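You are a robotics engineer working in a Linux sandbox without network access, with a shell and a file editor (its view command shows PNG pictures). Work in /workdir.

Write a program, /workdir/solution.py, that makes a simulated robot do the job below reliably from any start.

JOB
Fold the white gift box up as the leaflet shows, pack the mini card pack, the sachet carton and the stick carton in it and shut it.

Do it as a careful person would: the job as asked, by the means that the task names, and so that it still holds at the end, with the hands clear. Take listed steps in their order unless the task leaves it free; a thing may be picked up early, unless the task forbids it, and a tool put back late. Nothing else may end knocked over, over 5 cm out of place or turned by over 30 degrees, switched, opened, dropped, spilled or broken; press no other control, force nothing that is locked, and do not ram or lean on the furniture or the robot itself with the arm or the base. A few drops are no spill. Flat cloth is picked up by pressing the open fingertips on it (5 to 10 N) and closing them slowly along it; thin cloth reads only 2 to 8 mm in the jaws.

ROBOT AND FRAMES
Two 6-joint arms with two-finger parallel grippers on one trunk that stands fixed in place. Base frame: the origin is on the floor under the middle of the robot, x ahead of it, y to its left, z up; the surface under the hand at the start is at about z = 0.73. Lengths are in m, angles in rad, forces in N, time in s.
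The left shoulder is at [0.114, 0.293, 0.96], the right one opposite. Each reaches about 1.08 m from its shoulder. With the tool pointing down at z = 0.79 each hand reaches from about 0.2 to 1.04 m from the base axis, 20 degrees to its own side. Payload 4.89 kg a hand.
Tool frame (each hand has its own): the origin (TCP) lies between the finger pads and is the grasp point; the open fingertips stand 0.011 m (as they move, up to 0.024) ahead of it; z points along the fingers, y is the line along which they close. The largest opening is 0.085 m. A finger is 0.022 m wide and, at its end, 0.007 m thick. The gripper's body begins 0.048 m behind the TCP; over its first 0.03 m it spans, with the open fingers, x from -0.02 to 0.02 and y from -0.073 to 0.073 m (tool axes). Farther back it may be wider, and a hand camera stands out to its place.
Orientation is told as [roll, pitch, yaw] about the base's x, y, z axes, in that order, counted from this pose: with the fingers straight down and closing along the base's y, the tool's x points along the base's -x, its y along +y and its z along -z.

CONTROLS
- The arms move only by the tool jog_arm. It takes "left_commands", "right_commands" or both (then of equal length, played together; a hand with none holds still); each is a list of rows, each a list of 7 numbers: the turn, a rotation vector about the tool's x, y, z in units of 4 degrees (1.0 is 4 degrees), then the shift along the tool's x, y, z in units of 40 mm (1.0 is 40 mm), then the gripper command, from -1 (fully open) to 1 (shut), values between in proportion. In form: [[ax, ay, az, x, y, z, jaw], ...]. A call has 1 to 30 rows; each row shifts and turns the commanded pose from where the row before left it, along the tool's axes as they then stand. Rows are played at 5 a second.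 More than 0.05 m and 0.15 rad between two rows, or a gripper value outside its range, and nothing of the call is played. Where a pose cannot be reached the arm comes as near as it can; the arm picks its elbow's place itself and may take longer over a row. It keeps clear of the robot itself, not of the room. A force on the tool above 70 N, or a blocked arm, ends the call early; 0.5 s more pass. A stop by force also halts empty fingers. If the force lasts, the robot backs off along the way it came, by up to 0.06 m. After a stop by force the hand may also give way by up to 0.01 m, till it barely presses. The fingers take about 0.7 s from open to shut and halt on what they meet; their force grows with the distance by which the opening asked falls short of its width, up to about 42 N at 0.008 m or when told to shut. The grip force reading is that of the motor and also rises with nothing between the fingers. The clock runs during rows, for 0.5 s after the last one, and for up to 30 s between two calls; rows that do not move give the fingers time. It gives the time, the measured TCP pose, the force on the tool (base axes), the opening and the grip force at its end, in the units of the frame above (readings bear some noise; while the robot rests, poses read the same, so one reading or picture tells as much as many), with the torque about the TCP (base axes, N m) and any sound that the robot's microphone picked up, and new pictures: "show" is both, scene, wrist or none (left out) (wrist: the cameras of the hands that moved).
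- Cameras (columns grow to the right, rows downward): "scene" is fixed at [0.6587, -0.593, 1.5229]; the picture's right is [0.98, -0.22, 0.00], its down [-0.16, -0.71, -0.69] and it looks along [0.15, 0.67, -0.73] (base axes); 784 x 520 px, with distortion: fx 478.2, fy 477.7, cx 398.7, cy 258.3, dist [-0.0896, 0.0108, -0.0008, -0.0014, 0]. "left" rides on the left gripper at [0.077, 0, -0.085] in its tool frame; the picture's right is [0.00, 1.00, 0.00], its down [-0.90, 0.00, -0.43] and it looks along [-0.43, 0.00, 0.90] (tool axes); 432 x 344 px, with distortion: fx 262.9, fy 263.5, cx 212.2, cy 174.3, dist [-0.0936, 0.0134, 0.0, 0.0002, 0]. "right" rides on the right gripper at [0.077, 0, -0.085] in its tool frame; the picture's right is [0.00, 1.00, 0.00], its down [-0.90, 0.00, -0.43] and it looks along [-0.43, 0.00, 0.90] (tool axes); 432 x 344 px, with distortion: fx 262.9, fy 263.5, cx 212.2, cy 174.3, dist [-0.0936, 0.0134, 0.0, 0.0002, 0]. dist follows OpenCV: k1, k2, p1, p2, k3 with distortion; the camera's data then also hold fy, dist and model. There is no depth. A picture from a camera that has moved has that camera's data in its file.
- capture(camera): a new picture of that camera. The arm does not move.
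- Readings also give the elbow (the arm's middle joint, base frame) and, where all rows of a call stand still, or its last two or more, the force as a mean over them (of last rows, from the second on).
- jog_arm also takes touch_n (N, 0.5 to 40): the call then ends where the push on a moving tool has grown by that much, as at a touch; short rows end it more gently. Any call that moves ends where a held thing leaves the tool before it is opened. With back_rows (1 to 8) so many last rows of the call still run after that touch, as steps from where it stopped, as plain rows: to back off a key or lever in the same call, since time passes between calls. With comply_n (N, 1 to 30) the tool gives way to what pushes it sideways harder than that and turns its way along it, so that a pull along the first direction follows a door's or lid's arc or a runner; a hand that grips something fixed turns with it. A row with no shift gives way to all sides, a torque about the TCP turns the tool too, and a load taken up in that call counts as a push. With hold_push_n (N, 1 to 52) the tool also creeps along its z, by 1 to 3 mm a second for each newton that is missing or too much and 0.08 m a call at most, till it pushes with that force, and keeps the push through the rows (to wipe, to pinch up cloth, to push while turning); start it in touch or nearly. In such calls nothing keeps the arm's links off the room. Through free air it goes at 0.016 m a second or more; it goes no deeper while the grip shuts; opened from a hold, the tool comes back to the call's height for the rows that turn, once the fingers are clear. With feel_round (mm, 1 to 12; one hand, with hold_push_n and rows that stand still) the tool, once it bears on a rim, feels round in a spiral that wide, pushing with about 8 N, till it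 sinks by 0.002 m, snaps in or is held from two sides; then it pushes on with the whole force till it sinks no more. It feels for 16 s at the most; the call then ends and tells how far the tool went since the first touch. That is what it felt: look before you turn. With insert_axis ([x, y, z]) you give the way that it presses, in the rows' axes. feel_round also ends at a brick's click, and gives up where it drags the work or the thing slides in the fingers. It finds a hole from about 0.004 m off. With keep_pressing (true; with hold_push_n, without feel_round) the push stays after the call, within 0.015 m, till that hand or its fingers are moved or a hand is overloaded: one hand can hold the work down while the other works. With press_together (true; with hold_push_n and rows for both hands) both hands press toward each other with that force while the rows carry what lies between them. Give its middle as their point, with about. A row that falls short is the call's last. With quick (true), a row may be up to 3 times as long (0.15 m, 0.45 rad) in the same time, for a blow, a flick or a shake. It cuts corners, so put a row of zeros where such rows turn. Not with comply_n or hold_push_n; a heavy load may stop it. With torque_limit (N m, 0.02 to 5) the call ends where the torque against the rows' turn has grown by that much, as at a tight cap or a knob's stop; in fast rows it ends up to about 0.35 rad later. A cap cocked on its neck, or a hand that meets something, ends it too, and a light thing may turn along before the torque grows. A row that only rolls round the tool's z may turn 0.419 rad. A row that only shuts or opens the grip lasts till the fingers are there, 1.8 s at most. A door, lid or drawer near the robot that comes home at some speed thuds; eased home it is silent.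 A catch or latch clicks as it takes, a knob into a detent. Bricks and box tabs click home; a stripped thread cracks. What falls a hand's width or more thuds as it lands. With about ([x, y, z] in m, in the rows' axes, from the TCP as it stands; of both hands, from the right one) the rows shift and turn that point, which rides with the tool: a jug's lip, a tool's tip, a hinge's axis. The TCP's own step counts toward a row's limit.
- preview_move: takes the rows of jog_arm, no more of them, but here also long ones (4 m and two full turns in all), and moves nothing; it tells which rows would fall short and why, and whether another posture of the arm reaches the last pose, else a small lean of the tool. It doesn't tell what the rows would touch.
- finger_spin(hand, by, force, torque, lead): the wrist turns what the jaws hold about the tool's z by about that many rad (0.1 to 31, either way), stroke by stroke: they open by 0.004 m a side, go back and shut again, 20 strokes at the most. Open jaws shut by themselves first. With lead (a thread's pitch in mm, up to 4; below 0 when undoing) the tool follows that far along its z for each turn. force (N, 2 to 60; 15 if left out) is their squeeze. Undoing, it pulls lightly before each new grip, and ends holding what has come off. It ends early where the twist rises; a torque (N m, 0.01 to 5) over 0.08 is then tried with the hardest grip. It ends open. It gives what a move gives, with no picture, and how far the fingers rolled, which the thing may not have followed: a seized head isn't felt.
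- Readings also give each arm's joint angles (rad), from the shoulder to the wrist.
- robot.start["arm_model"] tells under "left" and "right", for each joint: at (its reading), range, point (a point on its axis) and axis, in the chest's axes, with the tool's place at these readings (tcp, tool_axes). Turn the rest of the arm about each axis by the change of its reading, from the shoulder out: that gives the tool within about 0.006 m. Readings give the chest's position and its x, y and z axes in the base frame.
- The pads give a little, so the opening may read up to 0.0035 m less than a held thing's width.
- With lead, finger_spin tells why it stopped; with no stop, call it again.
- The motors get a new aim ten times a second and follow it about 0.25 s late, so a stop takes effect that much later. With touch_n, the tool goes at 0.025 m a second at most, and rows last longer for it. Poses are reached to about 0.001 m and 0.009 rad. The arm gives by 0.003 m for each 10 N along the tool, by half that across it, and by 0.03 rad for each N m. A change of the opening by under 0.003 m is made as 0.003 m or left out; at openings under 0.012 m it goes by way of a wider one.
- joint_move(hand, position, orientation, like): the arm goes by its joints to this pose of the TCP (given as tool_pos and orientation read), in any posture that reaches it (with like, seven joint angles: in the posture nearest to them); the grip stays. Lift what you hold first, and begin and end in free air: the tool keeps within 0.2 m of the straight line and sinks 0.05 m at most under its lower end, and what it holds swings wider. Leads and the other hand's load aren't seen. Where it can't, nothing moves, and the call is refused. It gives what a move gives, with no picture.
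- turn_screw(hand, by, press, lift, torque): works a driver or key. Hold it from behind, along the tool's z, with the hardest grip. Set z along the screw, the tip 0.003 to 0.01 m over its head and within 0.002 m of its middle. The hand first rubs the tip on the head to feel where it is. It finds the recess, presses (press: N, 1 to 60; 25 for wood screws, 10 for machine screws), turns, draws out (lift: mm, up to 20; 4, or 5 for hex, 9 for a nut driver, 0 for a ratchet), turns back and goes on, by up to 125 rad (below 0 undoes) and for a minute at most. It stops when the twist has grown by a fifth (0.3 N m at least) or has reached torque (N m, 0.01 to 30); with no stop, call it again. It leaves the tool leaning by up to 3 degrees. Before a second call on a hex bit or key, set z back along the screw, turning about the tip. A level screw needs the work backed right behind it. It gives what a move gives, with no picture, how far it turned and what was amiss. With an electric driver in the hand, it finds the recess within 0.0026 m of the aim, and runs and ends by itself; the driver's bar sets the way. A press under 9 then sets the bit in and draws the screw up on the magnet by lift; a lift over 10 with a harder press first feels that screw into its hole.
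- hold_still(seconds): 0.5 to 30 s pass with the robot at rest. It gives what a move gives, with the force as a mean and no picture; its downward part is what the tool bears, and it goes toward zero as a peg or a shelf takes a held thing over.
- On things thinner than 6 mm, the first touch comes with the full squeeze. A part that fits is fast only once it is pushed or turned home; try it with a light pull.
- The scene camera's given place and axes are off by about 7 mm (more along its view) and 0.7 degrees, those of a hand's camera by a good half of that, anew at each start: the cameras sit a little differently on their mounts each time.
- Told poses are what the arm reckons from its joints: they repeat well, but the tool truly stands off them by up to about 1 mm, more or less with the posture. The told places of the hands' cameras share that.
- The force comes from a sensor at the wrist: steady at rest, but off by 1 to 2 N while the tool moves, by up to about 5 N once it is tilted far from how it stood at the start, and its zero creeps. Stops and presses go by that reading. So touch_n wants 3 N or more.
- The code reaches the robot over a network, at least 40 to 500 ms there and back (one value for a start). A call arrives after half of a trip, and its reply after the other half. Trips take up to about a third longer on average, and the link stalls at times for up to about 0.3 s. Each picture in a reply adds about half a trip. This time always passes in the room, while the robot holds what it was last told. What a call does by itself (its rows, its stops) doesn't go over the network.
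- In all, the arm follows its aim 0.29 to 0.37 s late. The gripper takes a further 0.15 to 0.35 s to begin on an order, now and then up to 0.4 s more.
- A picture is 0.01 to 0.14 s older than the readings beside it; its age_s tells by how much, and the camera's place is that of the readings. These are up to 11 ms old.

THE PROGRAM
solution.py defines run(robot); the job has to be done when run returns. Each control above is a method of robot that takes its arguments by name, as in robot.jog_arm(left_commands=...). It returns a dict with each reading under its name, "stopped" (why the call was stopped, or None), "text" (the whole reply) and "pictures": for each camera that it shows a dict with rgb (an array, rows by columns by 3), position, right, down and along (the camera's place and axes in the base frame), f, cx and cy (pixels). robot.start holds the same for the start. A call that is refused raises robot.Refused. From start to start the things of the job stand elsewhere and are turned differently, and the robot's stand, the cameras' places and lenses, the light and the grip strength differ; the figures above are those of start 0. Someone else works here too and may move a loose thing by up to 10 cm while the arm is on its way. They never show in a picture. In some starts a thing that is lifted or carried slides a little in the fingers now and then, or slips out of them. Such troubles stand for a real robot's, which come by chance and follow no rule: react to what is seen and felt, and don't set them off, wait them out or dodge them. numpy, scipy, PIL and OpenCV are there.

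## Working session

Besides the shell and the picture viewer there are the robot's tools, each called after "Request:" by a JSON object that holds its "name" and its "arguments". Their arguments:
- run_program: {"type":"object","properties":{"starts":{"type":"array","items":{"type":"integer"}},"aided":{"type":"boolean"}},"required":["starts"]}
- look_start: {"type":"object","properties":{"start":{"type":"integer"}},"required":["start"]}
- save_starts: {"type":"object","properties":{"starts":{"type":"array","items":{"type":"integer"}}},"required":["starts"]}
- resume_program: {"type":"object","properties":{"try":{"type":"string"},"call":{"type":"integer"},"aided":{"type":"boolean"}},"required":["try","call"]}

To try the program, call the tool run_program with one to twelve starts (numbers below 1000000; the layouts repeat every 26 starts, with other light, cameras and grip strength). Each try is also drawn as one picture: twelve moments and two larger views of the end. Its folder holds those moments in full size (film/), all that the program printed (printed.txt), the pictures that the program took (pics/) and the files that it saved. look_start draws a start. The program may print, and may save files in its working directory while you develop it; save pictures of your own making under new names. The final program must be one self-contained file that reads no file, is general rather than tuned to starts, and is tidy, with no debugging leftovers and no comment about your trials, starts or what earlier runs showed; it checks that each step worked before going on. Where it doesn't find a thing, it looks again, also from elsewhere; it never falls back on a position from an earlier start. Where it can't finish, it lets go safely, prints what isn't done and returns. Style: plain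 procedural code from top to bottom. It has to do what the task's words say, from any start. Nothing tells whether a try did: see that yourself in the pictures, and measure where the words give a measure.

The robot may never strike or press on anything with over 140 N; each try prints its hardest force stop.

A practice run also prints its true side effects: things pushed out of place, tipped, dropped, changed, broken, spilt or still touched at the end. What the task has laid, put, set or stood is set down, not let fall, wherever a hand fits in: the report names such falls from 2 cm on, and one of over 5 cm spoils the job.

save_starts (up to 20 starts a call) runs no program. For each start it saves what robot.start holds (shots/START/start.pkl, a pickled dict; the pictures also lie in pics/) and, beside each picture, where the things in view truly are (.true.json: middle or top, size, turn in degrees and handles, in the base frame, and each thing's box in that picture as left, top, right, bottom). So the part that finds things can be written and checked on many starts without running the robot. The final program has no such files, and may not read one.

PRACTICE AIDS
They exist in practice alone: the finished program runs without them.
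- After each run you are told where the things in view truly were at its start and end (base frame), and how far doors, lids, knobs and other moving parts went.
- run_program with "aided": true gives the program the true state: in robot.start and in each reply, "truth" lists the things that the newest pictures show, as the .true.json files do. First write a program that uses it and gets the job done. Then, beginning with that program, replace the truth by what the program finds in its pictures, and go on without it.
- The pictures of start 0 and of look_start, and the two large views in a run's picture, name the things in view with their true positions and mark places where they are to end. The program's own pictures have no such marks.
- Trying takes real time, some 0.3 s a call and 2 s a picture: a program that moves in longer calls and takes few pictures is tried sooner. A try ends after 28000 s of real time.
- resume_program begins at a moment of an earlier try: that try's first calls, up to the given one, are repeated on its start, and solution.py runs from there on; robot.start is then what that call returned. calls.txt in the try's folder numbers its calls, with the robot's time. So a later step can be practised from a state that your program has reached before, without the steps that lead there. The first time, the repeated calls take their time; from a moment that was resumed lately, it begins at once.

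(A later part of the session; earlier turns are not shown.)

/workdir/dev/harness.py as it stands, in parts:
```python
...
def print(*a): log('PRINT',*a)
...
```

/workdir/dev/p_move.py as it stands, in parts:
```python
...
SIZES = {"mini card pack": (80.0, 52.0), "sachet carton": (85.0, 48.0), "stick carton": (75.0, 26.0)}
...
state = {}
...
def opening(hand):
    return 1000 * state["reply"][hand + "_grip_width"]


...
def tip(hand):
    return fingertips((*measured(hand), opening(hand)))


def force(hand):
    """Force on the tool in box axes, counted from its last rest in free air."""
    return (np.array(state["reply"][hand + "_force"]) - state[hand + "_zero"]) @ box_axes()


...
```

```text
truly, at the end (base frame, m): white gift box middle [0.655, -0.321, 0.731], turned 135.0 degrees; mini card pack middle [0.69, -0.348, 0.741], turned -45.0 degrees; stick carton middle [0.618, -0.359, 0.741], turned -45.0 degrees; white gift box lid middle [0.65, -0.326, 0.789], turned to 92.4 degrees (shut 90.0, open 0.0); white gift box wall top middle [0.71, -0.266, 0.79], turned to 87.4 degrees (shut 90.0, open 0.0); white gift box left lid wing middle [0.719, -0.391, 0.767], turned to 96.0 degrees (shut 90.0, open 0.0); white gift box left side middle [0.727, -0.393, 0.761], turned to 89.5 degrees (shut 90.0, open 0.0); white gift box lid flap middle [0.704, -0.272, 0.764], turned to 87.5 degrees (shut 90.0, open 0.0); white gift box inner wall middle [0.708, -0.268, 0.761], turned to 91.9 degrees (shut 90.0, open 0.0); white gift box back wall middle [0.596, -0.38, 0.761], turned to 87.9 degrees (shut 90.0, open 0.0); white gift box front wall middle [0.713, -0.263, 0.761], turned to 89.5 degrees (shut 90.0, open 0.0); white gift box right lid wing middle [0.585, -0.257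, 0.767], turned to 95.9 degrees (shut 90.0, open 0.0); white gift box right front ear middle [0.659, -0.215, 0.761], turned to 89.6 degrees (shut 90.0, open 0.0); white gift box right side middle [0.583, -0.249, 0.761], turned to 89.5 degrees (shut 90.0, open 0.0); box leaflet middle [0.869, -0.629, 0.863], turned -137.0 degrees; gift tray middle [0.932, -0.115, 0.736], turned 99.0 degrees
truly, parts that move: white gift box right lid wing turns from 90 (shut) to 0 (open) degrees: 0 at the start, 0 to 162.7 on the way, 95.9 at the end; white gift box right back ear turns from 90 (shut) to 0 (open) degrees: 0 at the start, -44.4 to 158.2 on the way, 90.1 at the end; white gift box back wall turns from 90 (shut) to 0 (open) degrees: -0 at the start, -0.2 to 90.4 on the way, 87.9 at the end; white gift box lid turns from 90 (shut) to 0 (open) degrees: 0 at the start, -0.5 to 92.4 on the way, 92.4 at the end; white gift box right side turns from 90 (shut) to 0 (open) degrees: 0 at the start, 0 to 151.1 on the way, 89.5 at the end; white gift box lid flap turns from 90 (shut) to 0 (open) degrees: 0 at the start, 0 to 133.6 on the way, 87.5 at the end; white gift box left lid wing turns from 90 (shut) to 0 (open) degrees: 0 at the start, 0 to 162.8 on the way, 96 at the end; white gift box left back ear turns from 90 (shut) to 0 (open) degrees: 0 at the start, -29.1 to 154.2 on the way, 89.5 at the end
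The box is folded, packed and shut.

start 111: the program ran to its end; ended at 954 s after 344 calls; force stops 0; side effects: none; picture: runs/077_start111/film.png
truly, at the start (base frame, m): white gift box middle [0.803, 0.065, 0.731], turned 163.0 degrees; mini card pack middle [0.844, 0.438, 0.742], turned -95.0 degrees; white gift box inside top [0.803, 0.063, 0.733], turned 163.0 degrees; sachet carton middle [0.924, 0.431, 0.742], turned -96.0 degrees; stick carton middle [0.777, 0.443, 0.742], turned -94.0 degrees; white gift box right lid wing middle [0.625, -0.111, 0.731], turned to 0.0 degrees (shut 90.0, open 0.0); white gift box right back ear middle [0.647, 0.0, 0.731], turned to 0.0 degrees (shut 90.0, open 0.0); white gift box lid middle [0.741, -0.142, 0.731], turned to 0.0 degrees (shut 90.0, open 0.0); white gift box back wall middle [0.771, -0.041, 0.731], turned to -0.0 degrees (shut 90.0, open 0.0); white gift box lid flap middle [0.711, -0.239, 0.731], turned to 0.0 degrees (shut 90.0, open 0.0); white gift box right side middle [0.678, 0.103, 0.731], turned to 0.0 degrees (shut 90.0, open 0.0); white gift box left lid wing middle [0.854, -0.18, 0.731], turned to 0.0 degrees (shut 90.0, open 0.0); white gift box left back ear middle [0.897, -0.076, 0.731], turned to 0.0 degrees (shut 90.0, open 0.0); white gift box right front ear middle [0.709, 0.206, 0.731], turned to -0.0 degrees (shut 90.0, open 0.0); white gift box left side middle [0.928, 0.027, 0.731], turned to 0.0 degrees (shut 90.0, open 0.0); white gift box front wall middle [0.835, 0.171, 0.731], turned to -0.0 degrees (shut 90.0, open 0.0)
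truly, at the end (base frame, m): white gift box middle [0.739, -0.029, 0.731], turned 180.0 degrees; mini card pack middle [0.785, -0.025, 0.741], turned 179.0 degrees; white gift box inside top [0.739, -0.031, 0.733], turned 180.0 degrees; sachet carton middle [0.697, -0.025, 0.741], turned 179.0 degrees; stick carton middle [0.739, -0.084, 0.741], turned 180.0 degrees; white gift box lid middle [0.739, -0.036, 0.789], turned to 92.2 degrees (shut 90.0, open 0.0); white gift box wall top middle [0.74, 0.049, 0.79], turned to 90.3 degrees (shut 90.0, open 0.0); white gift box left lid wing middle [0.834, -0.034, 0.767], turned to 95.2 degrees (shut 90.0, open 0.0); white gift box back wall middle [0.739, -0.112, 0.761], turned to 87.8 degrees (shut 90.0, open 0.0); white gift box left back ear middle [0.811, -0.108, 0.761], turned to 89.5 degrees (shut 90.0, open 0.0); white gift box lid flap middle [0.74, 0.041, 0.765], turned to 87.6 degrees (shut 90.0, open 0.0); white gift box left side middle [0.841, -0.03, 0.761], turned to 89.4 degrees (shut 90.0, open 0.0); white gift box inner wall middle [0.74, 0.046, 0.761], turned to 89.0 degrees (shut 90.0, open 0.0); white gift box right lid wing middle [0.644, -0.032, 0.767], turned to 94.6 degrees (shut 90.0, open 0.0); white gift box front wall middle [0.74, 0.053, 0.761], turned to 89.5 degrees (shut 90.0, open 0.0); white gift box right back ear middle [0.666, -0.107, 0.761], turned to 89.5 degrees (shut 90.0, open 0.0)
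truly, parts that move: white gift box right lid wing turns from 90 (shut) to 0 (open) degrees: 0 at the start, 0 to 160.5 on the way, 94.6 at the end; white gift box right back ear turns from 90 (shut) to 0 (open) degrees: 0 at the start, -30.3 to 156.1 on the way, 89.5 at the end; white gift box lid turns from 90 (shut) to 0 (open) degrees: 0 at the start, -0.6 to 92.2 on the way, 92.2 at the end; white gift box back wall turns from 90 (shut) to 0 (open) degrees: -0 at the start, -0.1 to 90.4 on the way, 87.8 at the end; white gift box lid flap turns from 90 (shut) to 0 (open) degrees: 0 at the start, 0 to 134 on the way, 87.6 at the end; white gift box right side turns from 90 (shut) to 0 (open) degrees: 0 at the start, 0 to 147.6 on the way, 89.4 at the end; white gift box left lid wing turns from 90 (shut) to 0 (open) degrees: 0 at the start, 0 to 161.7 on the way, 95.2 at the end; white gift box left back ear turns from 90 (shut) to 0 (open) degrees: 0 at the start, -30.5 to 153.2 on the way, 89.5 at the end
Trouble: the mini card pack is not in the fingers
Trouble: the sachet carton is not in the fingers
Trouble: the mini card pack is not in the fingers
Trouble: the sachet carton is not in the fingers
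The box is folded, packed and shut.

start 115: the program ran to its end; ended at 902 s after 287 calls; force stops 0; side effects: none; picture: runs/077_start115/film.png
truly, at the start (base frame, m): white gift box middle [0.754, 0.051, 0.731], turned -166.0 degrees; mini card pack middle [0.754, 0.411, 0.742], turned -29.0 degrees; white gift box inside top [0.754, 0.05, 0.733], turned -166.0 degrees; sachet carton middle [0.793, 0.481, 0.742], turned -30.0 degrees; stick carton middle [0.722, 0.352, 0.742], turned -28.0 degrees; white gift box right back ear middle [0.653, -0.085, 0.731], turned to 0.0 degrees (shut 90.0, open 0.0); white gift box right side middle [0.627, 0.02, 0.731], turned to 0.0 degrees (shut 90.0, open 0.0); gift tray middle [0.76, 0.421, 0.736], turned -29.0 degrees; white gift box right lid wing middle [0.691, -0.191, 0.731], turned to 0.0 degrees (shut 90.0, open 0.0); white gift box right front ear middle [0.601, 0.124, 0.731], turned to -0.0 degrees (shut 90.0, open 0.0); white gift box back wall middle [0.781, -0.056, 0.731], turned to -0.0 degrees (shut 90.0, open 0.0); white gift box inner wall middle [0.711, 0.221, 0.731], turned to -0.0 degrees (shut 90.0, open 0.0); white gift box wall top middle [0.719, 0.19, 0.731], turned to -0.0 degrees (shut 90.0, open 0.0); white gift box lid middle [0.806, -0.159, 0.731], turned to 0.0 degrees (shut 90.0, open 0.0); white gift box front wall middle [0.727, 0.159, 0.731], turned to -0.0 degrees (shut 90.0, open 0.0)
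truly, at the end (base frame, m): white gift box middle [0.69, -0.033, 0.731], turned -180.0 degrees; mini card pack middle [0.734, -0.028, 0.741], turned 0.0 degrees; white gift box inside top [0.69, -0.034, 0.733], turned -180.0 degrees; sachet carton middle [0.645, -0.028, 0.741], turned 0.0 degrees; stick carton middle [0.689, -0.087, 0.741], turned 0.0 degrees; white gift box lid middle [0.69, -0.04, 0.79], turned to 92.0 degrees (shut 90.0, open 0.0); white gift box wall top middle [0.69, 0.046, 0.79], turned to 89.8 degrees (shut 90.0, open 0.0); white gift box left lid wing middle [0.785, -0.036, 0.767], turned to 95.2 degrees (shut 90.0, open 0.0); white gift box left side middle [0.792, -0.032, 0.761], turned to 89.4 degrees (shut 90.0, open 0.0); white gift box lid flap middle [0.69, 0.038, 0.765], turned to 87.8 degrees (shut 90.0, open 0.0); white gift box left back ear middle [0.763, -0.111, 0.761], turned to 89.5 degrees (shut 90.0, open 0.0); white gift box inner wall middle [0.69, 0.042, 0.761], turned to 89.5 degrees (shut 90.0, open 0.0); white gift box back wall middle [0.69, -0.115, 0.761], turned to 87.8 degrees (shut 90.0, open 0.0); white gift box front wall middle [0.69, 0.049, 0.761], turned to 89.5 degrees (shut 90.0, open 0.0); white gift box right lid wing middle [0.595, -0.036, 0.767], turned to 96.3 degrees (shut 90.0, open 0.0); white gift box right back ear middle [0.618, -0.111, 0.761], turned to 89.5 degrees (shut 90.0, open 0.0)
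truly, parts that move: white gift box right back ear turns from 90 (shut) to 0 (open) degrees: 0 at the start, -41.1 to 155.5 on the way, 89.5 at the end; white gift box right side turns from 90 (shut) to 0 (open) degrees: 0 at the start, 0 to 150.2 on the way, 89.4 at the end; white gift box right lid wing turns from 90 (shut) to 0 (open) degrees: 0 at the start, 0 to 162.9 on the way, 96.3 at the end; white gift box right front ear turns from 90 (shut) to 0 (open) degrees: -0 at the start, -41.2 to 157.6 on the way, 89.6 at the end; white gift box back wall turns from 90 (shut) to 0 (open) degrees: -0 at the start, -0.2 to 90.4 on the way, 87.8 at the end; white gift box inner wall turns from 90 (shut) to 0 (open) degrees: -0 at the start, -0 to 108.9 on the way, 89.5 at the end; white gift box wall top turns from 90 (shut) to 0 (open) degrees: -0 at the start, -0 to 97.2 on the way, 89.8 at the end; white gift box lid turns from 90 (shut) to 0 (open) degrees: 0 at the start, -0.5 to 92.1 on the way, 92 at the end
The box is folded, packed and shut.

start 117: the program ran to its end; ended at 863 s after 293 calls; force stops 0; side effects: none; picture: runs/077_start117/film.png
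truly, at the start (base frame, m): white gift box middle [0.786, 0.074, 0.731], turned 170.0 degrees; mini card pack middle [0.856, 0.401, 0.742], turned 92.0 degrees; white gift box inside top [0.785, 0.072, 0.733], turned 170.0 degrees; sachet carton middle [0.776, 0.398, 0.742], turned 91.0 degrees; stick carton middle [0.923, 0.404, 0.742], turned 93.0 degrees; white gift box right lid wing middle [0.632, -0.123, 0.731], turned to 0.0 degrees (shut 90.0, open 0.0); white gift box right back ear middle [0.639, -0.01, 0.731], turned to 0.0 degrees (shut 90.0, open 0.0); white gift box lid middle [0.75, -0.139, 0.731], turned to 0.0 degrees (shut 90.0, open 0.0); white gift box back wall middle [0.767, -0.035, 0.731], turned to -0.0 degrees (shut 90.0, open 0.0); white gift box lid flap middle [0.733, -0.239, 0.731], turned to 0.0 degrees (shut 90.0, open 0.0); white gift box right side middle [0.657, 0.096, 0.731], turned to 0.0 degrees (shut 90.0, open 0.0); white gift box left lid wing middle [0.867, -0.162, 0.731], turned to 0.0 degrees (shut 90.0, open 0.0); white gift box left back ear middle [0.897, -0.054, 0.731], turned to 0.0 degrees (shut 90.0, open 0.0); white gift box right front ear middle [0.675, 0.202, 0.731], turned to -0.0 degrees (shut 90.0, open 0.0); white gift box left side middle [0.915, 0.053, 0.731], turned to 0.0 degrees (shut 90.0, open 0.0); white gift box front wall middle [0.804, 0.183, 0.731], turned to -0.0 degrees (shut 90.0, open 0.0)
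truly, at the end (base frame, m): white gift box middle [0.739, -0.03, 0.731], turned 180.0 degrees; mini card pack middle [0.783, -0.029, 0.741], turned 179.0 degrees; white gift box inside top [0.739, -0.032, 0.733], turned 180.0 degrees; sachet carton middle [0.695, -0.028, 0.741], turned 179.0 degrees; stick carton middle [0.738, -0.086, 0.741], turned 180.0 degrees; white gift box lid middle [0.739, -0.037, 0.789], turned to 92.3 degrees (shut 90.0, open 0.0); white gift box wall top middle [0.739, 0.048, 0.79], turned to 89.8 degrees (shut 90.0, open 0.0); white gift box left lid wing middle [0.834, -0.034, 0.767], turned to 94.3 degrees (shut 90.0, open 0.0); white gift box back wall middle [0.739, -0.113, 0.761], turned to 87.9 degrees (shut 90.0, open 0.0); white gift box left back ear middle [0.811, -0.109, 0.761], turned to 89.5 degrees (shut 90.0, open 0.0); white gift box lid flap middle [0.739, 0.04, 0.764], turned to 87.5 degrees (shut 90.0, open 0.0); white gift box left side middle [0.841, -0.031, 0.761], turned to 89.5 degrees (shut 90.0, open 0.0); white gift box inner wall middle [0.739, 0.044, 0.761], turned to 89.5 degrees (shut 90.0, open 0.0); white gift box right lid wing middle [0.644, -0.034, 0.767], turned to 95.8 degrees (shut 90.0, open 0.0); white gift box front wall middle [0.739, 0.052, 0.761], turned to 89.5 degrees (shut 90.0, open 0.0); white gift box right back ear middle [0.666, -0.108, 0.761], turned to 89.9 degrees (shut 90.0, open 0.0)
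truly, parts that move: white gift box right lid wing turns from 90 (shut) to 0 (open) degrees: 0 at the start, 0 to 162.5 on the way, 95.8 at the end; white gift box right back ear turns from 90 (shut) to 0 (open) degrees: 0 at the start, -44.1 to 158.5 on the way, 89.9 at the end; white gift box lid turns from 90 (shut) to 0 (open) degrees: 0 at the start, -0.6 to 92.4 on the way, 92.3 at the end; white gift box back wall turns from 90 (shut) to 0 (open) degrees: -0 at the start, -0.1 to 90.4 on the way, 87.9 at the end; white gift box lid flap turns from 90 (shut) to 0 (open) degrees: 0 at the start, 0 to 134.2 on the way, 87.5 at the end; white gift box right side turns from 90 (shut) to 0 (open) degrees: 0 at the start, 0 to 151 on the way, 89.4 at the end; white gift box left lid wing turns from 90 (shut) to 0 (open) degrees: 0 at the start, 0 to 160 on the way, 94.3 at the end; white gift box left back ear turns from 90 (shut) to 0 (open) degrees: 0 at the start, -27.9 to 152.3 on the way, 89.5 at the end
The box is folded, packed and shut.

start 119: the program ran to its end; ended at 846 s after 290 calls; force stops 0; side effects: none; picture: runs/077_start119/film.png
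truly, at the start (base frame, m): white gift box middle [0.769, 0.062, 0.731], turned 168.0 degrees; mini card pack middle [0.879, 0.327, 0.742], turned -105.0 degrees; white gift box inside top [0.768, 0.06, 0.733], turned 168.0 degrees; sachet carton middle [0.956, 0.305, 0.742], turned -106.0 degrees; stick carton middle [0.815, 0.344, 0.742], turned -104.0 degrees; white gift box right lid wing middle [0.607, -0.129, 0.731], turned to 0.0 degrees (shut 90.0, open 0.0); white gift box right back ear middle [0.619, -0.017, 0.731], turned to 0.0 degrees (shut 90.0, open 0.0); white gift box lid middle [0.725, -0.15, 0.731], turned to 0.0 degrees (shut 90.0, open 0.0); white gift box right side middle [0.641, 0.088, 0.731], turned to 0.0 degrees (shut 90.0, open 0.0); white gift box back wall middle [0.746, -0.047, 0.731], turned to -0.0 degrees (shut 90.0, open 0.0); white gift box right front ear middle [0.663, 0.194, 0.731], turned to -0.0 degrees (shut 90.0, open 0.0); white gift box lid flap middle [0.704, -0.249, 0.731], turned to 0.0 degrees (shut 90.0, open 0.0); white gift box inner wall middle [0.804, 0.233, 0.731], turned to -0.0 degrees (shut 90.0, open 0.0); white gift box left lid wing middle [0.841, -0.177, 0.731], turned to 0.0 degrees (shut 90.0, open 0.0); white gift box wall top middle [0.798, 0.202, 0.731], turned to -0.0 degrees (shut 90.0, open 0.0); white gift box left back ear middle [0.874, -0.07, 0.731], turned to 0.0 degrees (shut 90.0, open 0.0)
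truly, at the end (base frame, m): white gift box middle [0.691, -0.033, 0.731], turned -180.0 degrees; mini card pack middle [0.735, -0.028, 0.741], turned -179.0 degrees; white gift box inside top [0.691, -0.035, 0.733], turned -180.0 degrees; sachet carton middle [0.646, -0.027, 0.741], turned -180.0 degrees; stick carton middle [0.688, -0.086, 0.741], turned -180.0 degrees; white gift box lid middle [0.691, -0.04, 0.79], turned to 91.4 degrees (shut 90.0, open 0.0); white gift box wall top middle [0.691, 0.045, 0.79], turned to 89.1 degrees (shut 90.0, open 0.0); white gift box left lid wing middle [0.787, -0.036, 0.768], turned to 93.9 degrees (shut 90.0, open 0.0); white gift box left side middle [0.793, -0.033, 0.761], turned to 89.6 degrees (shut 90.0, open 0.0); white gift box lid flap middle [0.691, 0.037, 0.767], turned to 88.3 degrees (shut 90.0, open 0.0); white gift box left back ear middle [0.764, -0.111, 0.761], turned to 89.5 degrees (shut 90.0, open 0.0); white gift box inner wall middle [0.691, 0.041, 0.761], turned to 90.1 degrees (shut 90.0, open 0.0); white gift box front wall middle [0.69, 0.049, 0.761], turned to 89.5 degrees (shut 90.0, open 0.0); white gift box back wall middle [0.692, -0.116, 0.761], turned to 87.8 degrees (shut 90.0, open 0.0); white gift box right lid wing middle [0.596, -0.037, 0.768], turned to 95.9 degrees (shut 90.0, open 0.0); white gift box right back ear middle [0.619, -0.112, 0.761], turned to 89.5 degrees (shut 90.0, open 0.0)
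truly, parts that move: white gift box right lid wing turns from 90 (shut) to 0 (open) degrees: 0 at the start, 0 to 162.5 on the way, 95.9 at the end; white gift box right back ear turns from 90 (shut) to 0 (open) degrees: 0 at the start, -30.7 to 155.4 on the way, 89.5 at the end; white gift box lid turns from 90 (shut) to 0 (open) degrees: 0 at the start, -0.5 to 91.4 on the way, 91.4 at the end; white gift box right side turns from 90 (shut) to 0 (open) degrees: 0 at the start, 0 to 147.7 on the way, 89.4 at the end; white gift box back wall turns from 90 (shut) to 0 (open) degrees: -0 at the start, -0.1 to 90.4 on the way, 87.8 at the end; white gift box right front ear turns from 90 (shut) to 0 (open) degrees: -0 at the start, -30.8 to 154 on the way, 89.6 at the end; white gift box lid flap turns from 90 (shut) to 0 (open) degrees: 0 at the start, 0 to 133.8 on the way, 88.3 at the end; white gift box inner wall turns from 90 (shut) to 0 (open) degrees: -0 at the start, -0 to 109 on the way, 90.1 at the end
The box is folded, packed and shut.

start 120: the program ran to its end; ended at 844 s after 312 calls; force stops 0; side effects: none; picture: runs/077_start120/film.png
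truly, at the start (base frame, m): white gift box middle [0.779, 0.104, 0.731], turned 165.0 degrees; mini card pack middle [0.727, 0.496, 0.742], turned 94.0 degrees; white gift box inside top [0.778, 0.103, 0.733], turned 165.0 degrees; sachet carton middle [0.647, 0.491, 0.742], turned 93.0 degrees; stick carton middle [0.794, 0.5, 0.742], turned 95.0 degrees; white gift box right lid wing middle [0.606, -0.077, 0.731], turned to 0.0 degrees (shut 90.0, open 0.0); white gift box right back ear middle [0.625, 0.034, 0.731], turned to 0.0 degrees (shut 90.0, open 0.0); white gift box lid middle [0.723, -0.104, 0.731], turned to 0.0 degrees (shut 90.0, open 0.0); white gift box back wall middle [0.75, -0.003, 0.731], turned to -0.0 degrees (shut 90.0, open 0.0); white gift box right side middle [0.652, 0.138, 0.731], turned to 0.0 degrees (shut 90.0, open 0.0); white gift box lid flap middle [0.696, -0.202, 0.731], turned to 0.0 degrees (shut 90.0, open 0.0); gift tray middle [0.715, 0.496, 0.736], turned 94.0 degrees; white gift box left lid wing middle [0.837, -0.139, 0.731], turned to 0.0 degrees (shut 90.0, open 0.0); white gift box right front ear middle [0.68, 0.242, 0.731], turned to -0.0 degrees (shut 90.0, open 0.0); white gift box left back ear middle [0.877, -0.033, 0.731], turned to 0.0 degrees (shut 90.0, open 0.0)
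truly, at the end (base frame, m): white gift box middle [0.688, -0.03, 0.731], turned -180.0 degrees; mini card pack middle [0.734, -0.027, 0.741], turned 0.0 degrees; white gift box inside top [0.688, -0.032, 0.733], turned -180.0 degrees; sachet carton middle [0.644, -0.027, 0.741], turned 0.0 degrees; stick carton middle [0.689, -0.084, 0.741], turned 1.0 degrees; white gift box lid middle [0.688, -0.037, 0.789], turned to 92.7 degrees (shut 90.0, open 0.0); white gift box wall top middle [0.688, 0.048, 0.79], turned to 88.7 degrees (shut 90.0, open 0.0); white gift box left lid wing middle [0.784, -0.033, 0.766], turned to 94.7 degrees (shut 90.0, open 0.0); white gift box left side middle [0.79, -0.03, 0.761], turned to 89.5 degrees (shut 90.0, open 0.0); white gift box lid flap middle [0.688, 0.04, 0.763], turned to 87.2 degrees (shut 90.0, open 0.0); white gift box left back ear middle [0.761, -0.108, 0.761], turned to 89.5 degrees (shut 90.0, open 0.0); white gift box inner wall middle [0.688, 0.045, 0.761], turned to 90.6 degrees (shut 90.0, open 0.0); white gift box back wall middle [0.689, -0.113, 0.761], turned to 87.9 degrees (shut 90.0, open 0.0); white gift box front wall middle [0.688, 0.052, 0.761], turned to 89.5 degrees (shut 90.0, open 0.0); white gift box right lid wing middle [0.594, -0.034, 0.766], turned to 96.2 degrees (shut 90.0, open 0.0); white gift box right back ear middle [0.616, -0.109, 0.761], turned to 89.5 degrees (shut 90.0, open 0.0)
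truly, parts that move: white gift box right lid wing turns from 90 (shut) to 0 (open) degrees: 0 at the start, 0 to 163.4 on the way, 96.2 at the end; white gift box right back ear turns from 90 (shut) to 0 (open) degrees: 0 at the start, -32.5 to 155.1 on the way, 89.5 at the end; white gift box lid turns from 90 (shut) to 0 (open) degrees: 0 at the start, -0.7 to 92.7 on the way, 92.7 at the end; white gift box back wall turns from 90 (shut) to 0 (open) degrees: -0 at the start, -0.1 to 90.4 on the way, 87.9 at the end; white gift box right side turns from 90 (shut) to 0 (open) degrees: 0 at the start, 0 to 148.1 on the way, 89.5 at the end; white gift box lid flap turns from 90 (shut) to 0 (open) degrees: 0 at the start, 0 to 135.2 on the way, 87.2 at the end; white gift box left lid wing turns from 90 (shut) to 0 (open) degrees: 0 at the start, 0 to 161 on the way, 94.7 at the end; white gift box right front ear turns from 90 (shut) to 0 (open) degrees: -0 at the start, -32.6 to 157.2 on the way, 89.6 at the end
Trouble: the item slipped out of the fingers
The box is folded, packed and shut.

start 104: the program ran to its end; ended at 858 s after 291 calls; force stops 0; side effects: none; picture: runs/077_start104/film.png
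truly, at the start (base frame, m): white gift box middle [0.771, 0.045, 0.731], turned -163.0 degrees; mini card pack middle [0.84, 0.389, 0.742], turned -49.0 degrees; white gift box inside top [0.771, 0.043, 0.733], turned -163.0 degrees; sachet carton middle [0.9, 0.442, 0.742], turned -50.0 degrees; stick carton middle [0.79, 0.345, 0.742], turned -48.0 degrees; white gift box right side middle [0.646, 0.007, 0.731], turned to 0.0 degrees (shut 90.0, open 0.0); white gift box right front ear middle [0.615, 0.11, 0.731], turned to -0.0 degrees (shut 90.0, open 0.0); white gift box right back ear middle [0.677, -0.096, 0.731], turned to 0.0 degrees (shut 90.0, open 0.0); white gift box front wall middle [0.739, 0.151, 0.731], turned to -0.0 degrees (shut 90.0, open 0.0); white gift box back wall middle [0.803, -0.061, 0.731], turned to -0.0 degrees (shut 90.0, open 0.0); white gift box right lid wing middle [0.719, -0.2, 0.731], turned to 0.0 degrees (shut 90.0, open 0.0); white gift box wall top middle [0.73, 0.182, 0.731], turned to -0.0 degrees (shut 90.0, open 0.0); white gift box inner wall middle [0.72, 0.212, 0.731], turned to -0.0 degrees (shut 90.0, open 0.0); white gift box lid middle [0.833, -0.162, 0.731], turned to 0.0 degrees (shut 90.0, open 0.0); white gift box left side middle [0.896, 0.082, 0.731], turned to 0.0 degrees (shut 90.0, open 0.0); white gift box left front ear middle [0.865, 0.185, 0.731], turned to -0.0 degrees (shut 90.0, open 0.0)
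truly, at the end (base frame, m): white gift box middle [0.689, -0.032, 0.731], turned -179.0 degrees; mini card pack middle [0.732, -0.028, 0.741], turned 1.0 degrees; white gift box inside top [0.689, -0.034, 0.733], turned -179.0 degrees; sachet carton middle [0.647, -0.028, 0.741], turned 1.0 degrees; stick carton middle [0.688, -0.088, 0.741], turned 1.0 degrees; white gift box lid middle [0.689, -0.039, 0.788], turned to 92.5 degrees (shut 90.0, open 0.0); white gift box wall top middle [0.688, 0.046, 0.79], turned to 90.0 degrees (shut 90.0, open 0.0); white gift box left lid wing middle [0.784, -0.035, 0.765], turned to 94.6 degrees (shut 90.0, open 0.0); white gift box left side middle [0.791, -0.032, 0.761], turned to 89.4 degrees (shut 90.0, open 0.0); white gift box left back ear middle [0.762, -0.11, 0.761], turned to 89.5 degrees (shut 90.0, open 0.0); white gift box lid flap middle [0.689, 0.038, 0.762], turned to 87.5 degrees (shut 90.0, open 0.0); white gift box inner wall middle [0.688, 0.042, 0.761], turned to 89.3 degrees (shut 90.0, open 0.0); white gift box front wall middle [0.688, 0.049, 0.761], turned to 89.5 degrees (shut 90.0, open 0.0); white gift box back wall middle [0.69, -0.115, 0.761], turned to 88.7 degrees (shut 90.0, open 0.0); white gift box right lid wing middle [0.594, -0.037, 0.765], turned to 94.9 degrees (shut 90.0, open 0.0); white gift box right back ear middle [0.618, -0.112, 0.761], turned to 89.5 degrees (shut 90.0, open 0.0)
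truly, parts that move: white gift box right side turns from 90 (shut) to 0 (open) degrees: 0 at the start, 0 to 148 on the way, 89.4 at the end; white gift box right front ear turns from 90 (shut) to 0 (open) degrees: -0 at the start, -32.2 to 154.2 on the way, 89.6 at the end; white gift box right back ear turns from 90 (shut) to 0 (open) degrees: 0 at the start, -32.2 to 153.3 on the way, 89.5 at the end; white gift box front wall turns from 90 (shut) to 0 (open) degrees: -0 at the start, -0 to 90.4 on the way, 89.5 at the end; white gift box back wall turns from 90 (shut) to 0 (open) degrees: -0 at the start, -0.1 to 90.4 on the way, 88.7 at the end; white gift box right lid wing turns from 90 (shut) to 0 (open) degrees: 0 at the start, 0 to 160.8 on the way, 94.9 at the end; white gift box wall top turns from 90 (shut) to 0 (open) degrees: -0 at the start, -0 to 96.5 on the way, 90 at the end; white gift box inner wall turns from 90 (shut) to 0 (open) degrees: -0 at the start, -0 to 109.3 on the way, 89.3 at the end
The box is folded, packed and shut.
```

```bash
cd /workdir; mkdir -p bak/final2 && cp dev/p_*.py solution.py bak/final2/; ls runs/077_start111 runs/077_start111/film; python - <<'E'
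from PIL import Image
import glob
rows=[]
m=Image.new('RGB',(4*324,3*258))
for r,d in enumerate(('077_start106','077_start113','075_start100')):
    ps=sorted(p for p in glob.glob(f'runs/{d}/pics/*_right.png'))[-4:]
    print(d,[p[-13:-10] for p in ps])
    for c,p in enumerate(ps): m.paste(Image.open(p).resize((324,258),Image.LANCZOS),(324*c,258*r))
m.save('dev/m1.png')
E
```

```text
runs/077_start111:
calls.txt
film
film.png
pics
printed.txt
solution.py

runs/077_start111/film:
00_0s.png
01_36s.png
02_72s.png
03_110s.png
04_168s.png
05_245s.png
06_390s.png
07_543s.png
08_621s.png
09_729s.png
10_856s.png
11_954s.png
077_start106 ['314', '316', '318', '350']
077_start113 ['315', '317', '319', '351']
075_start100 ['315', '317', '319', '351']
```

View /workdir/dev/m1.png

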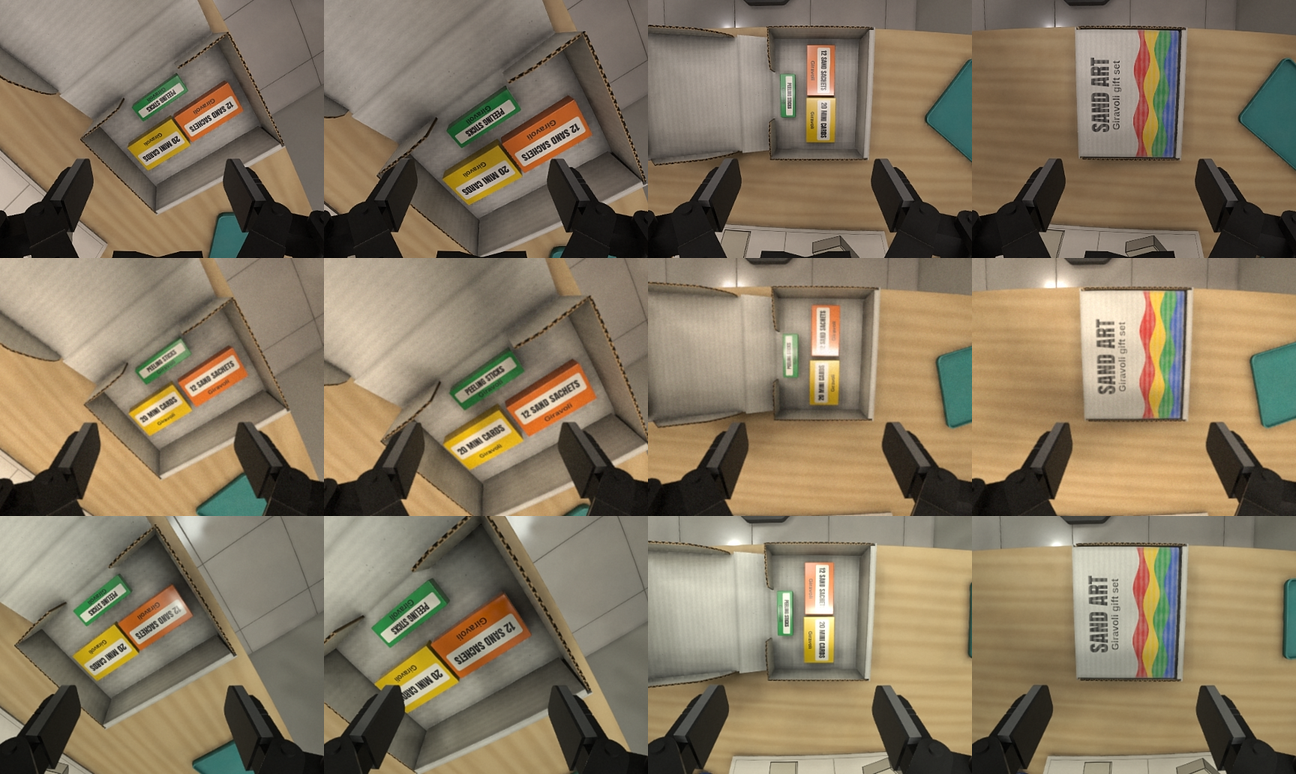

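```bash
cd /workdir && cat > dev/extra.py <<'E'

_grasp=grasp
def grasp(hand,name,middle,yaw,across,offset):
    ok=_grasp(hand,name,middle,yaw,across,offset)
    log('GRASP',name[:4],across,offset,ok,'open-size %.1f'%(opening(hand)-SIZES[name][across]),'gripF %.1f'%state['reply'][hand+'_grip_force'],'tip',tip(hand),'F',force(hand),'gap',state[hand+'_gap'],'mid',middle[:2],'%.0f'%yaw,state['reply']['stopped'])
    return ok
E
dev/mk survey,fold_sides,fold_ears,fold_front,fold_lid_panels,lift_lid,pack v=0
```

```text
(no output)
```

Request:
{"name": "run_program", "arguments": {"starts": [111,92], "aided": true}}

```text
start 111: the program ran to its end; ended at 890 s after 321 calls; force stops 0; side effects: none; picture: runs/078_start111/film.png
truly, at the start (base frame, m): white gift box middle [0.803, 0.065, 0.731], turned 163.0 degrees; mini card pack middle [0.844, 0.438, 0.742], turned -95.0 degrees; white gift box inside top [0.803, 0.063, 0.733], turned 163.0 degrees; sachet carton middle [0.924, 0.431, 0.742], turned -96.0 degrees; stick carton middle [0.777, 0.443, 0.742], turned -94.0 degrees; white gift box right lid wing middle [0.625, -0.111, 0.731], turned to 0.0 degrees (shut 90.0, open 0.0); white gift box right back ear middle [0.647, 0.0, 0.731], turned to 0.0 degrees (shut 90.0, open 0.0); white gift box lid middle [0.741, -0.142, 0.731], turned to 0.0 degrees (shut 90.0, open 0.0); white gift box back wall middle [0.771, -0.041, 0.731], turned to -0.0 degrees (shut 90.0, open 0.0); white gift box lid flap middle [0.711, -0.239, 0.731], turned to 0.0 degrees (shut 90.0, open 0.0); white gift box right side middle [0.678, 0.103, 0.731], turned to 0.0 degrees (shut 90.0, open 0.0); white gift box left lid wing middle [0.854, -0.18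, 0.731], turned to 0.0 degrees (shut 90.0, open 0.0); white gift box left back ear middle [0.897, -0.076, 0.731], turned to 0.0 degrees (shut 90.0, open 0.0); white gift box right front ear middle [0.709, 0.206, 0.731], turned to -0.0 degrees (shut 90.0, open 0.0); white gift box left side middle [0.928, 0.027, 0.731], turned to 0.0 degrees (shut 90.0, open 0.0); white gift box front wall middle [0.835, 0.171, 0.731], turned to -0.0 degrees (shut 90.0, open 0.0)
truly, at the end (base frame, m): white gift box middle [0.739, -0.034, 0.731], turned 180.0 degrees; mini card pack middle [0.787, -0.03, 0.741], turned 179.0 degrees; white gift box inside top [0.739, -0.036, 0.733], turned 180.0 degrees; sachet carton middle [0.698, -0.029, 0.741], turned 179.0 degrees; stick carton middle [0.741, -0.088, 0.741], turned 180.0 degrees; white gift box right lid wing middle [0.643, -0.233, 0.806], turned to 93.9 degrees (shut 90.0, open 0.0); white gift box lid flap middle [0.738, -0.305, 0.838], turned to 78.4 degrees (shut 90.0, open 0.0); white gift box right front ear middle [0.667, 0.045, 0.761], turned to 89.6 degrees (shut 90.0, open 0.0)
truly, parts that move: white gift box right lid wing turns from 90 (shut) to 0 (open) degrees: 0 at the start, 0 to 159.4 on the way, 93.9 at the end; white gift box right back ear turns from 90 (shut) to 0 (open) degrees: 0 at the start, -50.2 to 158.3 on the way, 91.8 at the end; white gift box lid turns from 90 (shut) to 0 (open) degrees: 0 at the start, -0.6 to 5.7 on the way, -0.6 at the end; white gift box back wall turns from 90 (shut) to 0 (open) degrees: -0 at the start, -0.2 to 65.4 on the way, 23.3 at the end; white gift box lid flap turns from 90 (shut) to 0 (open) degrees: 0 at the start, 0 to 133.7 on the way, 78.4 at the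 end; white gift box right side turns from 90 (shut) to 0 (open) degrees: 0 at the start, 0 to 152.6 on the way, 89.7 at the end; white gift box left lid wing turns from 90 (shut) to 0 (open) degrees: 0 at the start, 0 to 160.1 on the way, 94.4 at the end; white gift box left back ear turns from 90 (shut) to 0 (open) degrees: 0 at the start, -27.9 to 154.1 on the way, 89.3 at the end

start 92: the program ran to its end; ended at 767 s after 269 calls; force stops 0; side effects: none; picture: runs/078_start92/film.png
truly, at the start (base frame, m): white gift box middle [0.734, 0.149, 0.731], turned -169.0 degrees; mini card pack middle [0.688, 0.512, 0.742], turned -163.0 degrees; white gift box inside top [0.735, 0.148, 0.733], turned -169.0 degrees; sachet carton middle [0.711, 0.435, 0.742], turned -164.0 degrees; stick carton middle [0.669, 0.576, 0.742], turned -162.0 degrees; white gift box right back ear middle [0.628, 0.018, 0.731], turned to 0.0 degrees (shut 90.0, open 0.0); white gift box right side middle [0.606, 0.124, 0.731], turned to 0.0 degrees (shut 90.0, open 0.0); white gift box right lid wing middle [0.66, -0.089, 0.731], turned to 0.0 degrees (shut 90.0, open 0.0); gift tray middle [0.692, 0.5, 0.736], turned -163.0 degrees; white gift box back wall middle [0.756, 0.041, 0.731], turned to -0.0 degrees (shut 90.0, open 0.0); white gift box right front ear middle [0.585, 0.229, 0.731], turned to -0.0 degrees (shut 90.0, open 0.0); white gift box lid middle [0.777, -0.063, 0.731], turned to 0.0 degrees (shut 90.0, open 0.0); white gift box front wall middle [0.713, 0.258, 0.731], turned to -0.0 degrees (shut 90.0, open 0.0); white gift box lid flap middle [0.797, -0.162, 0.731], turned to 0.0 degrees (shut 90.0, open 0.0)
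truly, at the end (base frame, m): white gift box middle [0.691, -0.032, 0.731], turned -180.0 degrees; mini card pack middle [0.737, -0.028, 0.741], turned 179.0 degrees; white gift box inside top [0.691, -0.034, 0.733], turned -180.0 degrees; sachet carton middle [0.648, -0.028, 0.741], turned 179.0 degrees; stick carton middle [0.69, -0.085, 0.741], turned 180.0 degrees; white gift box lid flap middle [0.691, -0.302, 0.839], turned to 79.1 degrees (shut 90.0, open 0.0); white gift box right lid wing middle [0.596, -0.231, 0.807], turned to 96.0 degrees (shut 90.0, open 0.0); gift tray middle [0.692, 0.5, 0.736], turned -163.0 degrees; white gift box wall top middle [0.691, 0.047, 0.789], turned to 92.0 degrees (shut 90.0, open 0.0); white gift box lid middle [0.691, -0.237, 0.785], turned to -0.5 degrees (shut 90.0, open 0.0); white gift box front wall middle [0.691, 0.05, 0.761], turned to 89.5 degrees (shut 90.0, open 0.0); white gift box inner wall middle [0.691, 0.043, 0.761], turned to 87.3 degrees (shut 90.0, open 0.0); white gift box right side middle [0.589, -0.032, 0.761], turned to 89.4 degrees (shut 90.0, open 0.0)
truly, parts that move: white gift box right back ear turns from 90 (shut) to 0 (open) degrees: 0 at the start, -28.1 to 155.8 on the way, 90.4 at the end; white gift box right side turns from 90 (shut) to 0 (open) degrees: 0 at the start, 0 to 147.1 on the way, 89.4 at the end; white gift box right lid wing turns from 90 (shut) to 0 (open) degrees: 0 at the start, 0 to 162.6 on the way, 96 at the end; white gift box back wall turns from 90 (shut) to 0 (open) degrees: -0 at the start, -0.1 to 65.8 on the way, 23.7 at the end; white gift box right front ear turns from 90 (shut) to 0 (open) degrees: -0 at the start, -28.2 to 157.5 on the way, 89.6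 at the end; white gift box lid turns from 90 (shut) to 0 (open) degrees: 0 at the start, -0.5 to 5.6 on the way, -0.5 at the end; white gift box front wall turns from 90 (shut) to 0 (open) degrees: -0 at the start, -0 to 90.5 on the way, 89.5 at the end; white gift box lid flap turns from 90 (shut) to 0 (open) degrees: 0 at the start, 0 to 134.8 on the way, 79.1 at the end
```

```bash
cd /workdir && dev/last 2 'GRASP|FAIL|####|DONE|Trouble' 220; rm dev/extra.py; dev/final; cmp solution.py bak/final2/solution.py && echo same
```

```text
#### runs/078_start111
GRASP mini 1 0.0 False open-size 14.4 gripF 0.0 tip [-99 -472.3 19.3] F [-0.2 -0.8 0.7] gap 66.0 mid [842.7 438.1] 84 row 17  changed by as much as was asked; the commanded pose now lies on the row's line, as far along a
PRINT Trouble: the mini card pack is not in the fingers
GRASP sach 1 0.0 False open-size 14.4 gripF 0.3 tip [-176.2 -467.3 19.3] F [0.3 -0.1 1.3] gap 62.0 mid [922.1 431.7] 84 row 18  changed by as much as was asked; the commanded pose now lies on the row's line, as far along
PRINT Trouble: the sachet carton is not in the fingers
GRASP stic 1 0.0 True open-size -0.3 gripF 17.1 tip [-31.4 -475.7 7.4] F [-0.5 -0.2 0.6] gap 21.0 mid [776 443] 86 None
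GRASP mini 1 0.0 False open-size 14.4 gripF 0.1 tip [-119.1 -492.7 18.8] F [0.1 -0.3 0.4] gap 66.0 mid [864.6 458.5] 83 row 17  changed by as much as was asked; the commanded pose now lies on the row's line, as far along
PRINT Trouble: the mini card pack is not in the fingers
GRASP sach 1 0.0 False open-size 14.4 gripF 0.4 tip [-176.7 -467 19.6] F [0.5 -0.2 0.9] gap 62.0 mid [922.2 431.7] 84 row 18  changed by as much as was asked; the commanded pose now lies on the row's line, as far along a
PRINT Trouble: the sachet carton is not in the fingers
GRASP mini 0 0.0 True open-size -0.1 gripF 18.4 tip [-120.2 -492.7 8.2] F [-0.2 -0.2 0] gap 75.0 mid [864.9 458.5] 83 None
GRASP mini 1 22.0 True open-size 0.1 gripF 17.9 tip [6.4 -3 10.8] F [1.6 -1 6.1] gap 47.0 mid [754.6 -29.7] 0 None
GRASP sach 1 22.0 True open-size -0.5 gripF 17.7 tip [-175 -444.6 8.3] F [0.2 0 0] gap 43.0 mid [922.4 431.8] 84 None
DONE t890 08:13:47
#### runs/078_start92
GRASP mini 1 0.0 True open-size 0.4 gripF 18.0 tip [3.8 -542.9 8] F [-0.1 0.7 -0.4] gap 47.0 mid [688.5 511.2] 18 None
GRASP sach 1 0.0 True open-size 0.0 gripF 10.8 tip [-20.5 -466.3 6] F [-0.1 -0.2 0.6] gap 43.0 mid [711.5 434.5] 17 None
GRASP stic 1 0.0 True open-size 1.2 gripF 12.9 tip [22.2 -607.1 10.5] F [-0.1 -0 0.6] gap 21.0 mid [668.4 576.2] 19 None
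DONE t767 08:12:34
1424 lines; longest 120
same
```

```bash
cd /workdir && python - <<'E'
from PIL import Image
import glob
m=Image.new('RGB',(4*324,2*258))
for r,(d,a) in enumerate((('077_start111',3),('075_start92',3))):
    ps=sorted(p for p in glob.glob(f'runs/{d}/pics/*_left.png'))
    print(d,[p[-12:-9] for p in ps])
    ps=[ps[i] for i in ((5,7,8,11) if r==0 else (9,10,12,13))]
    for c,p in enumerate(ps): m.paste(Image.open(p).resize((324,258),Image.LANCZOS),(324*c,258*r))
m.save('dev/m1.png')
E
```

```text
077_start111 ['000', '249', '251', '253', '255', '257', '264', '266', '268', '273', '275', '277', '287', '289', '291', '293', '295', '298', '303', '305', '307', '312', '315', '317', '326', '328', '330', '339', '341', '343', '345', '347', '349', '358', '360', '362']
075_start92 ['000', '241', '243', '245', '247', '249', '259', '261', '263', '265', '267', '269', '276', '278', '280', '291', '293', '295', '297', '299', '301', '311', '313', '315']
```

View /workdir/dev/m1.png

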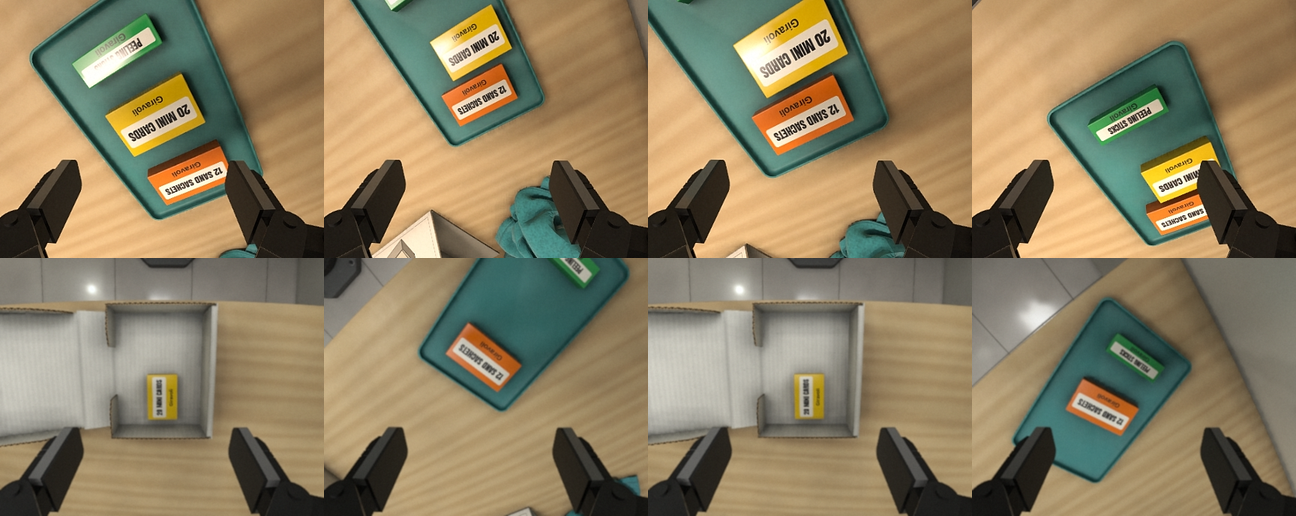

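```bash
cd /workdir; cmp solution.py bak/final2/solution.py
```

```text
(no output)
```

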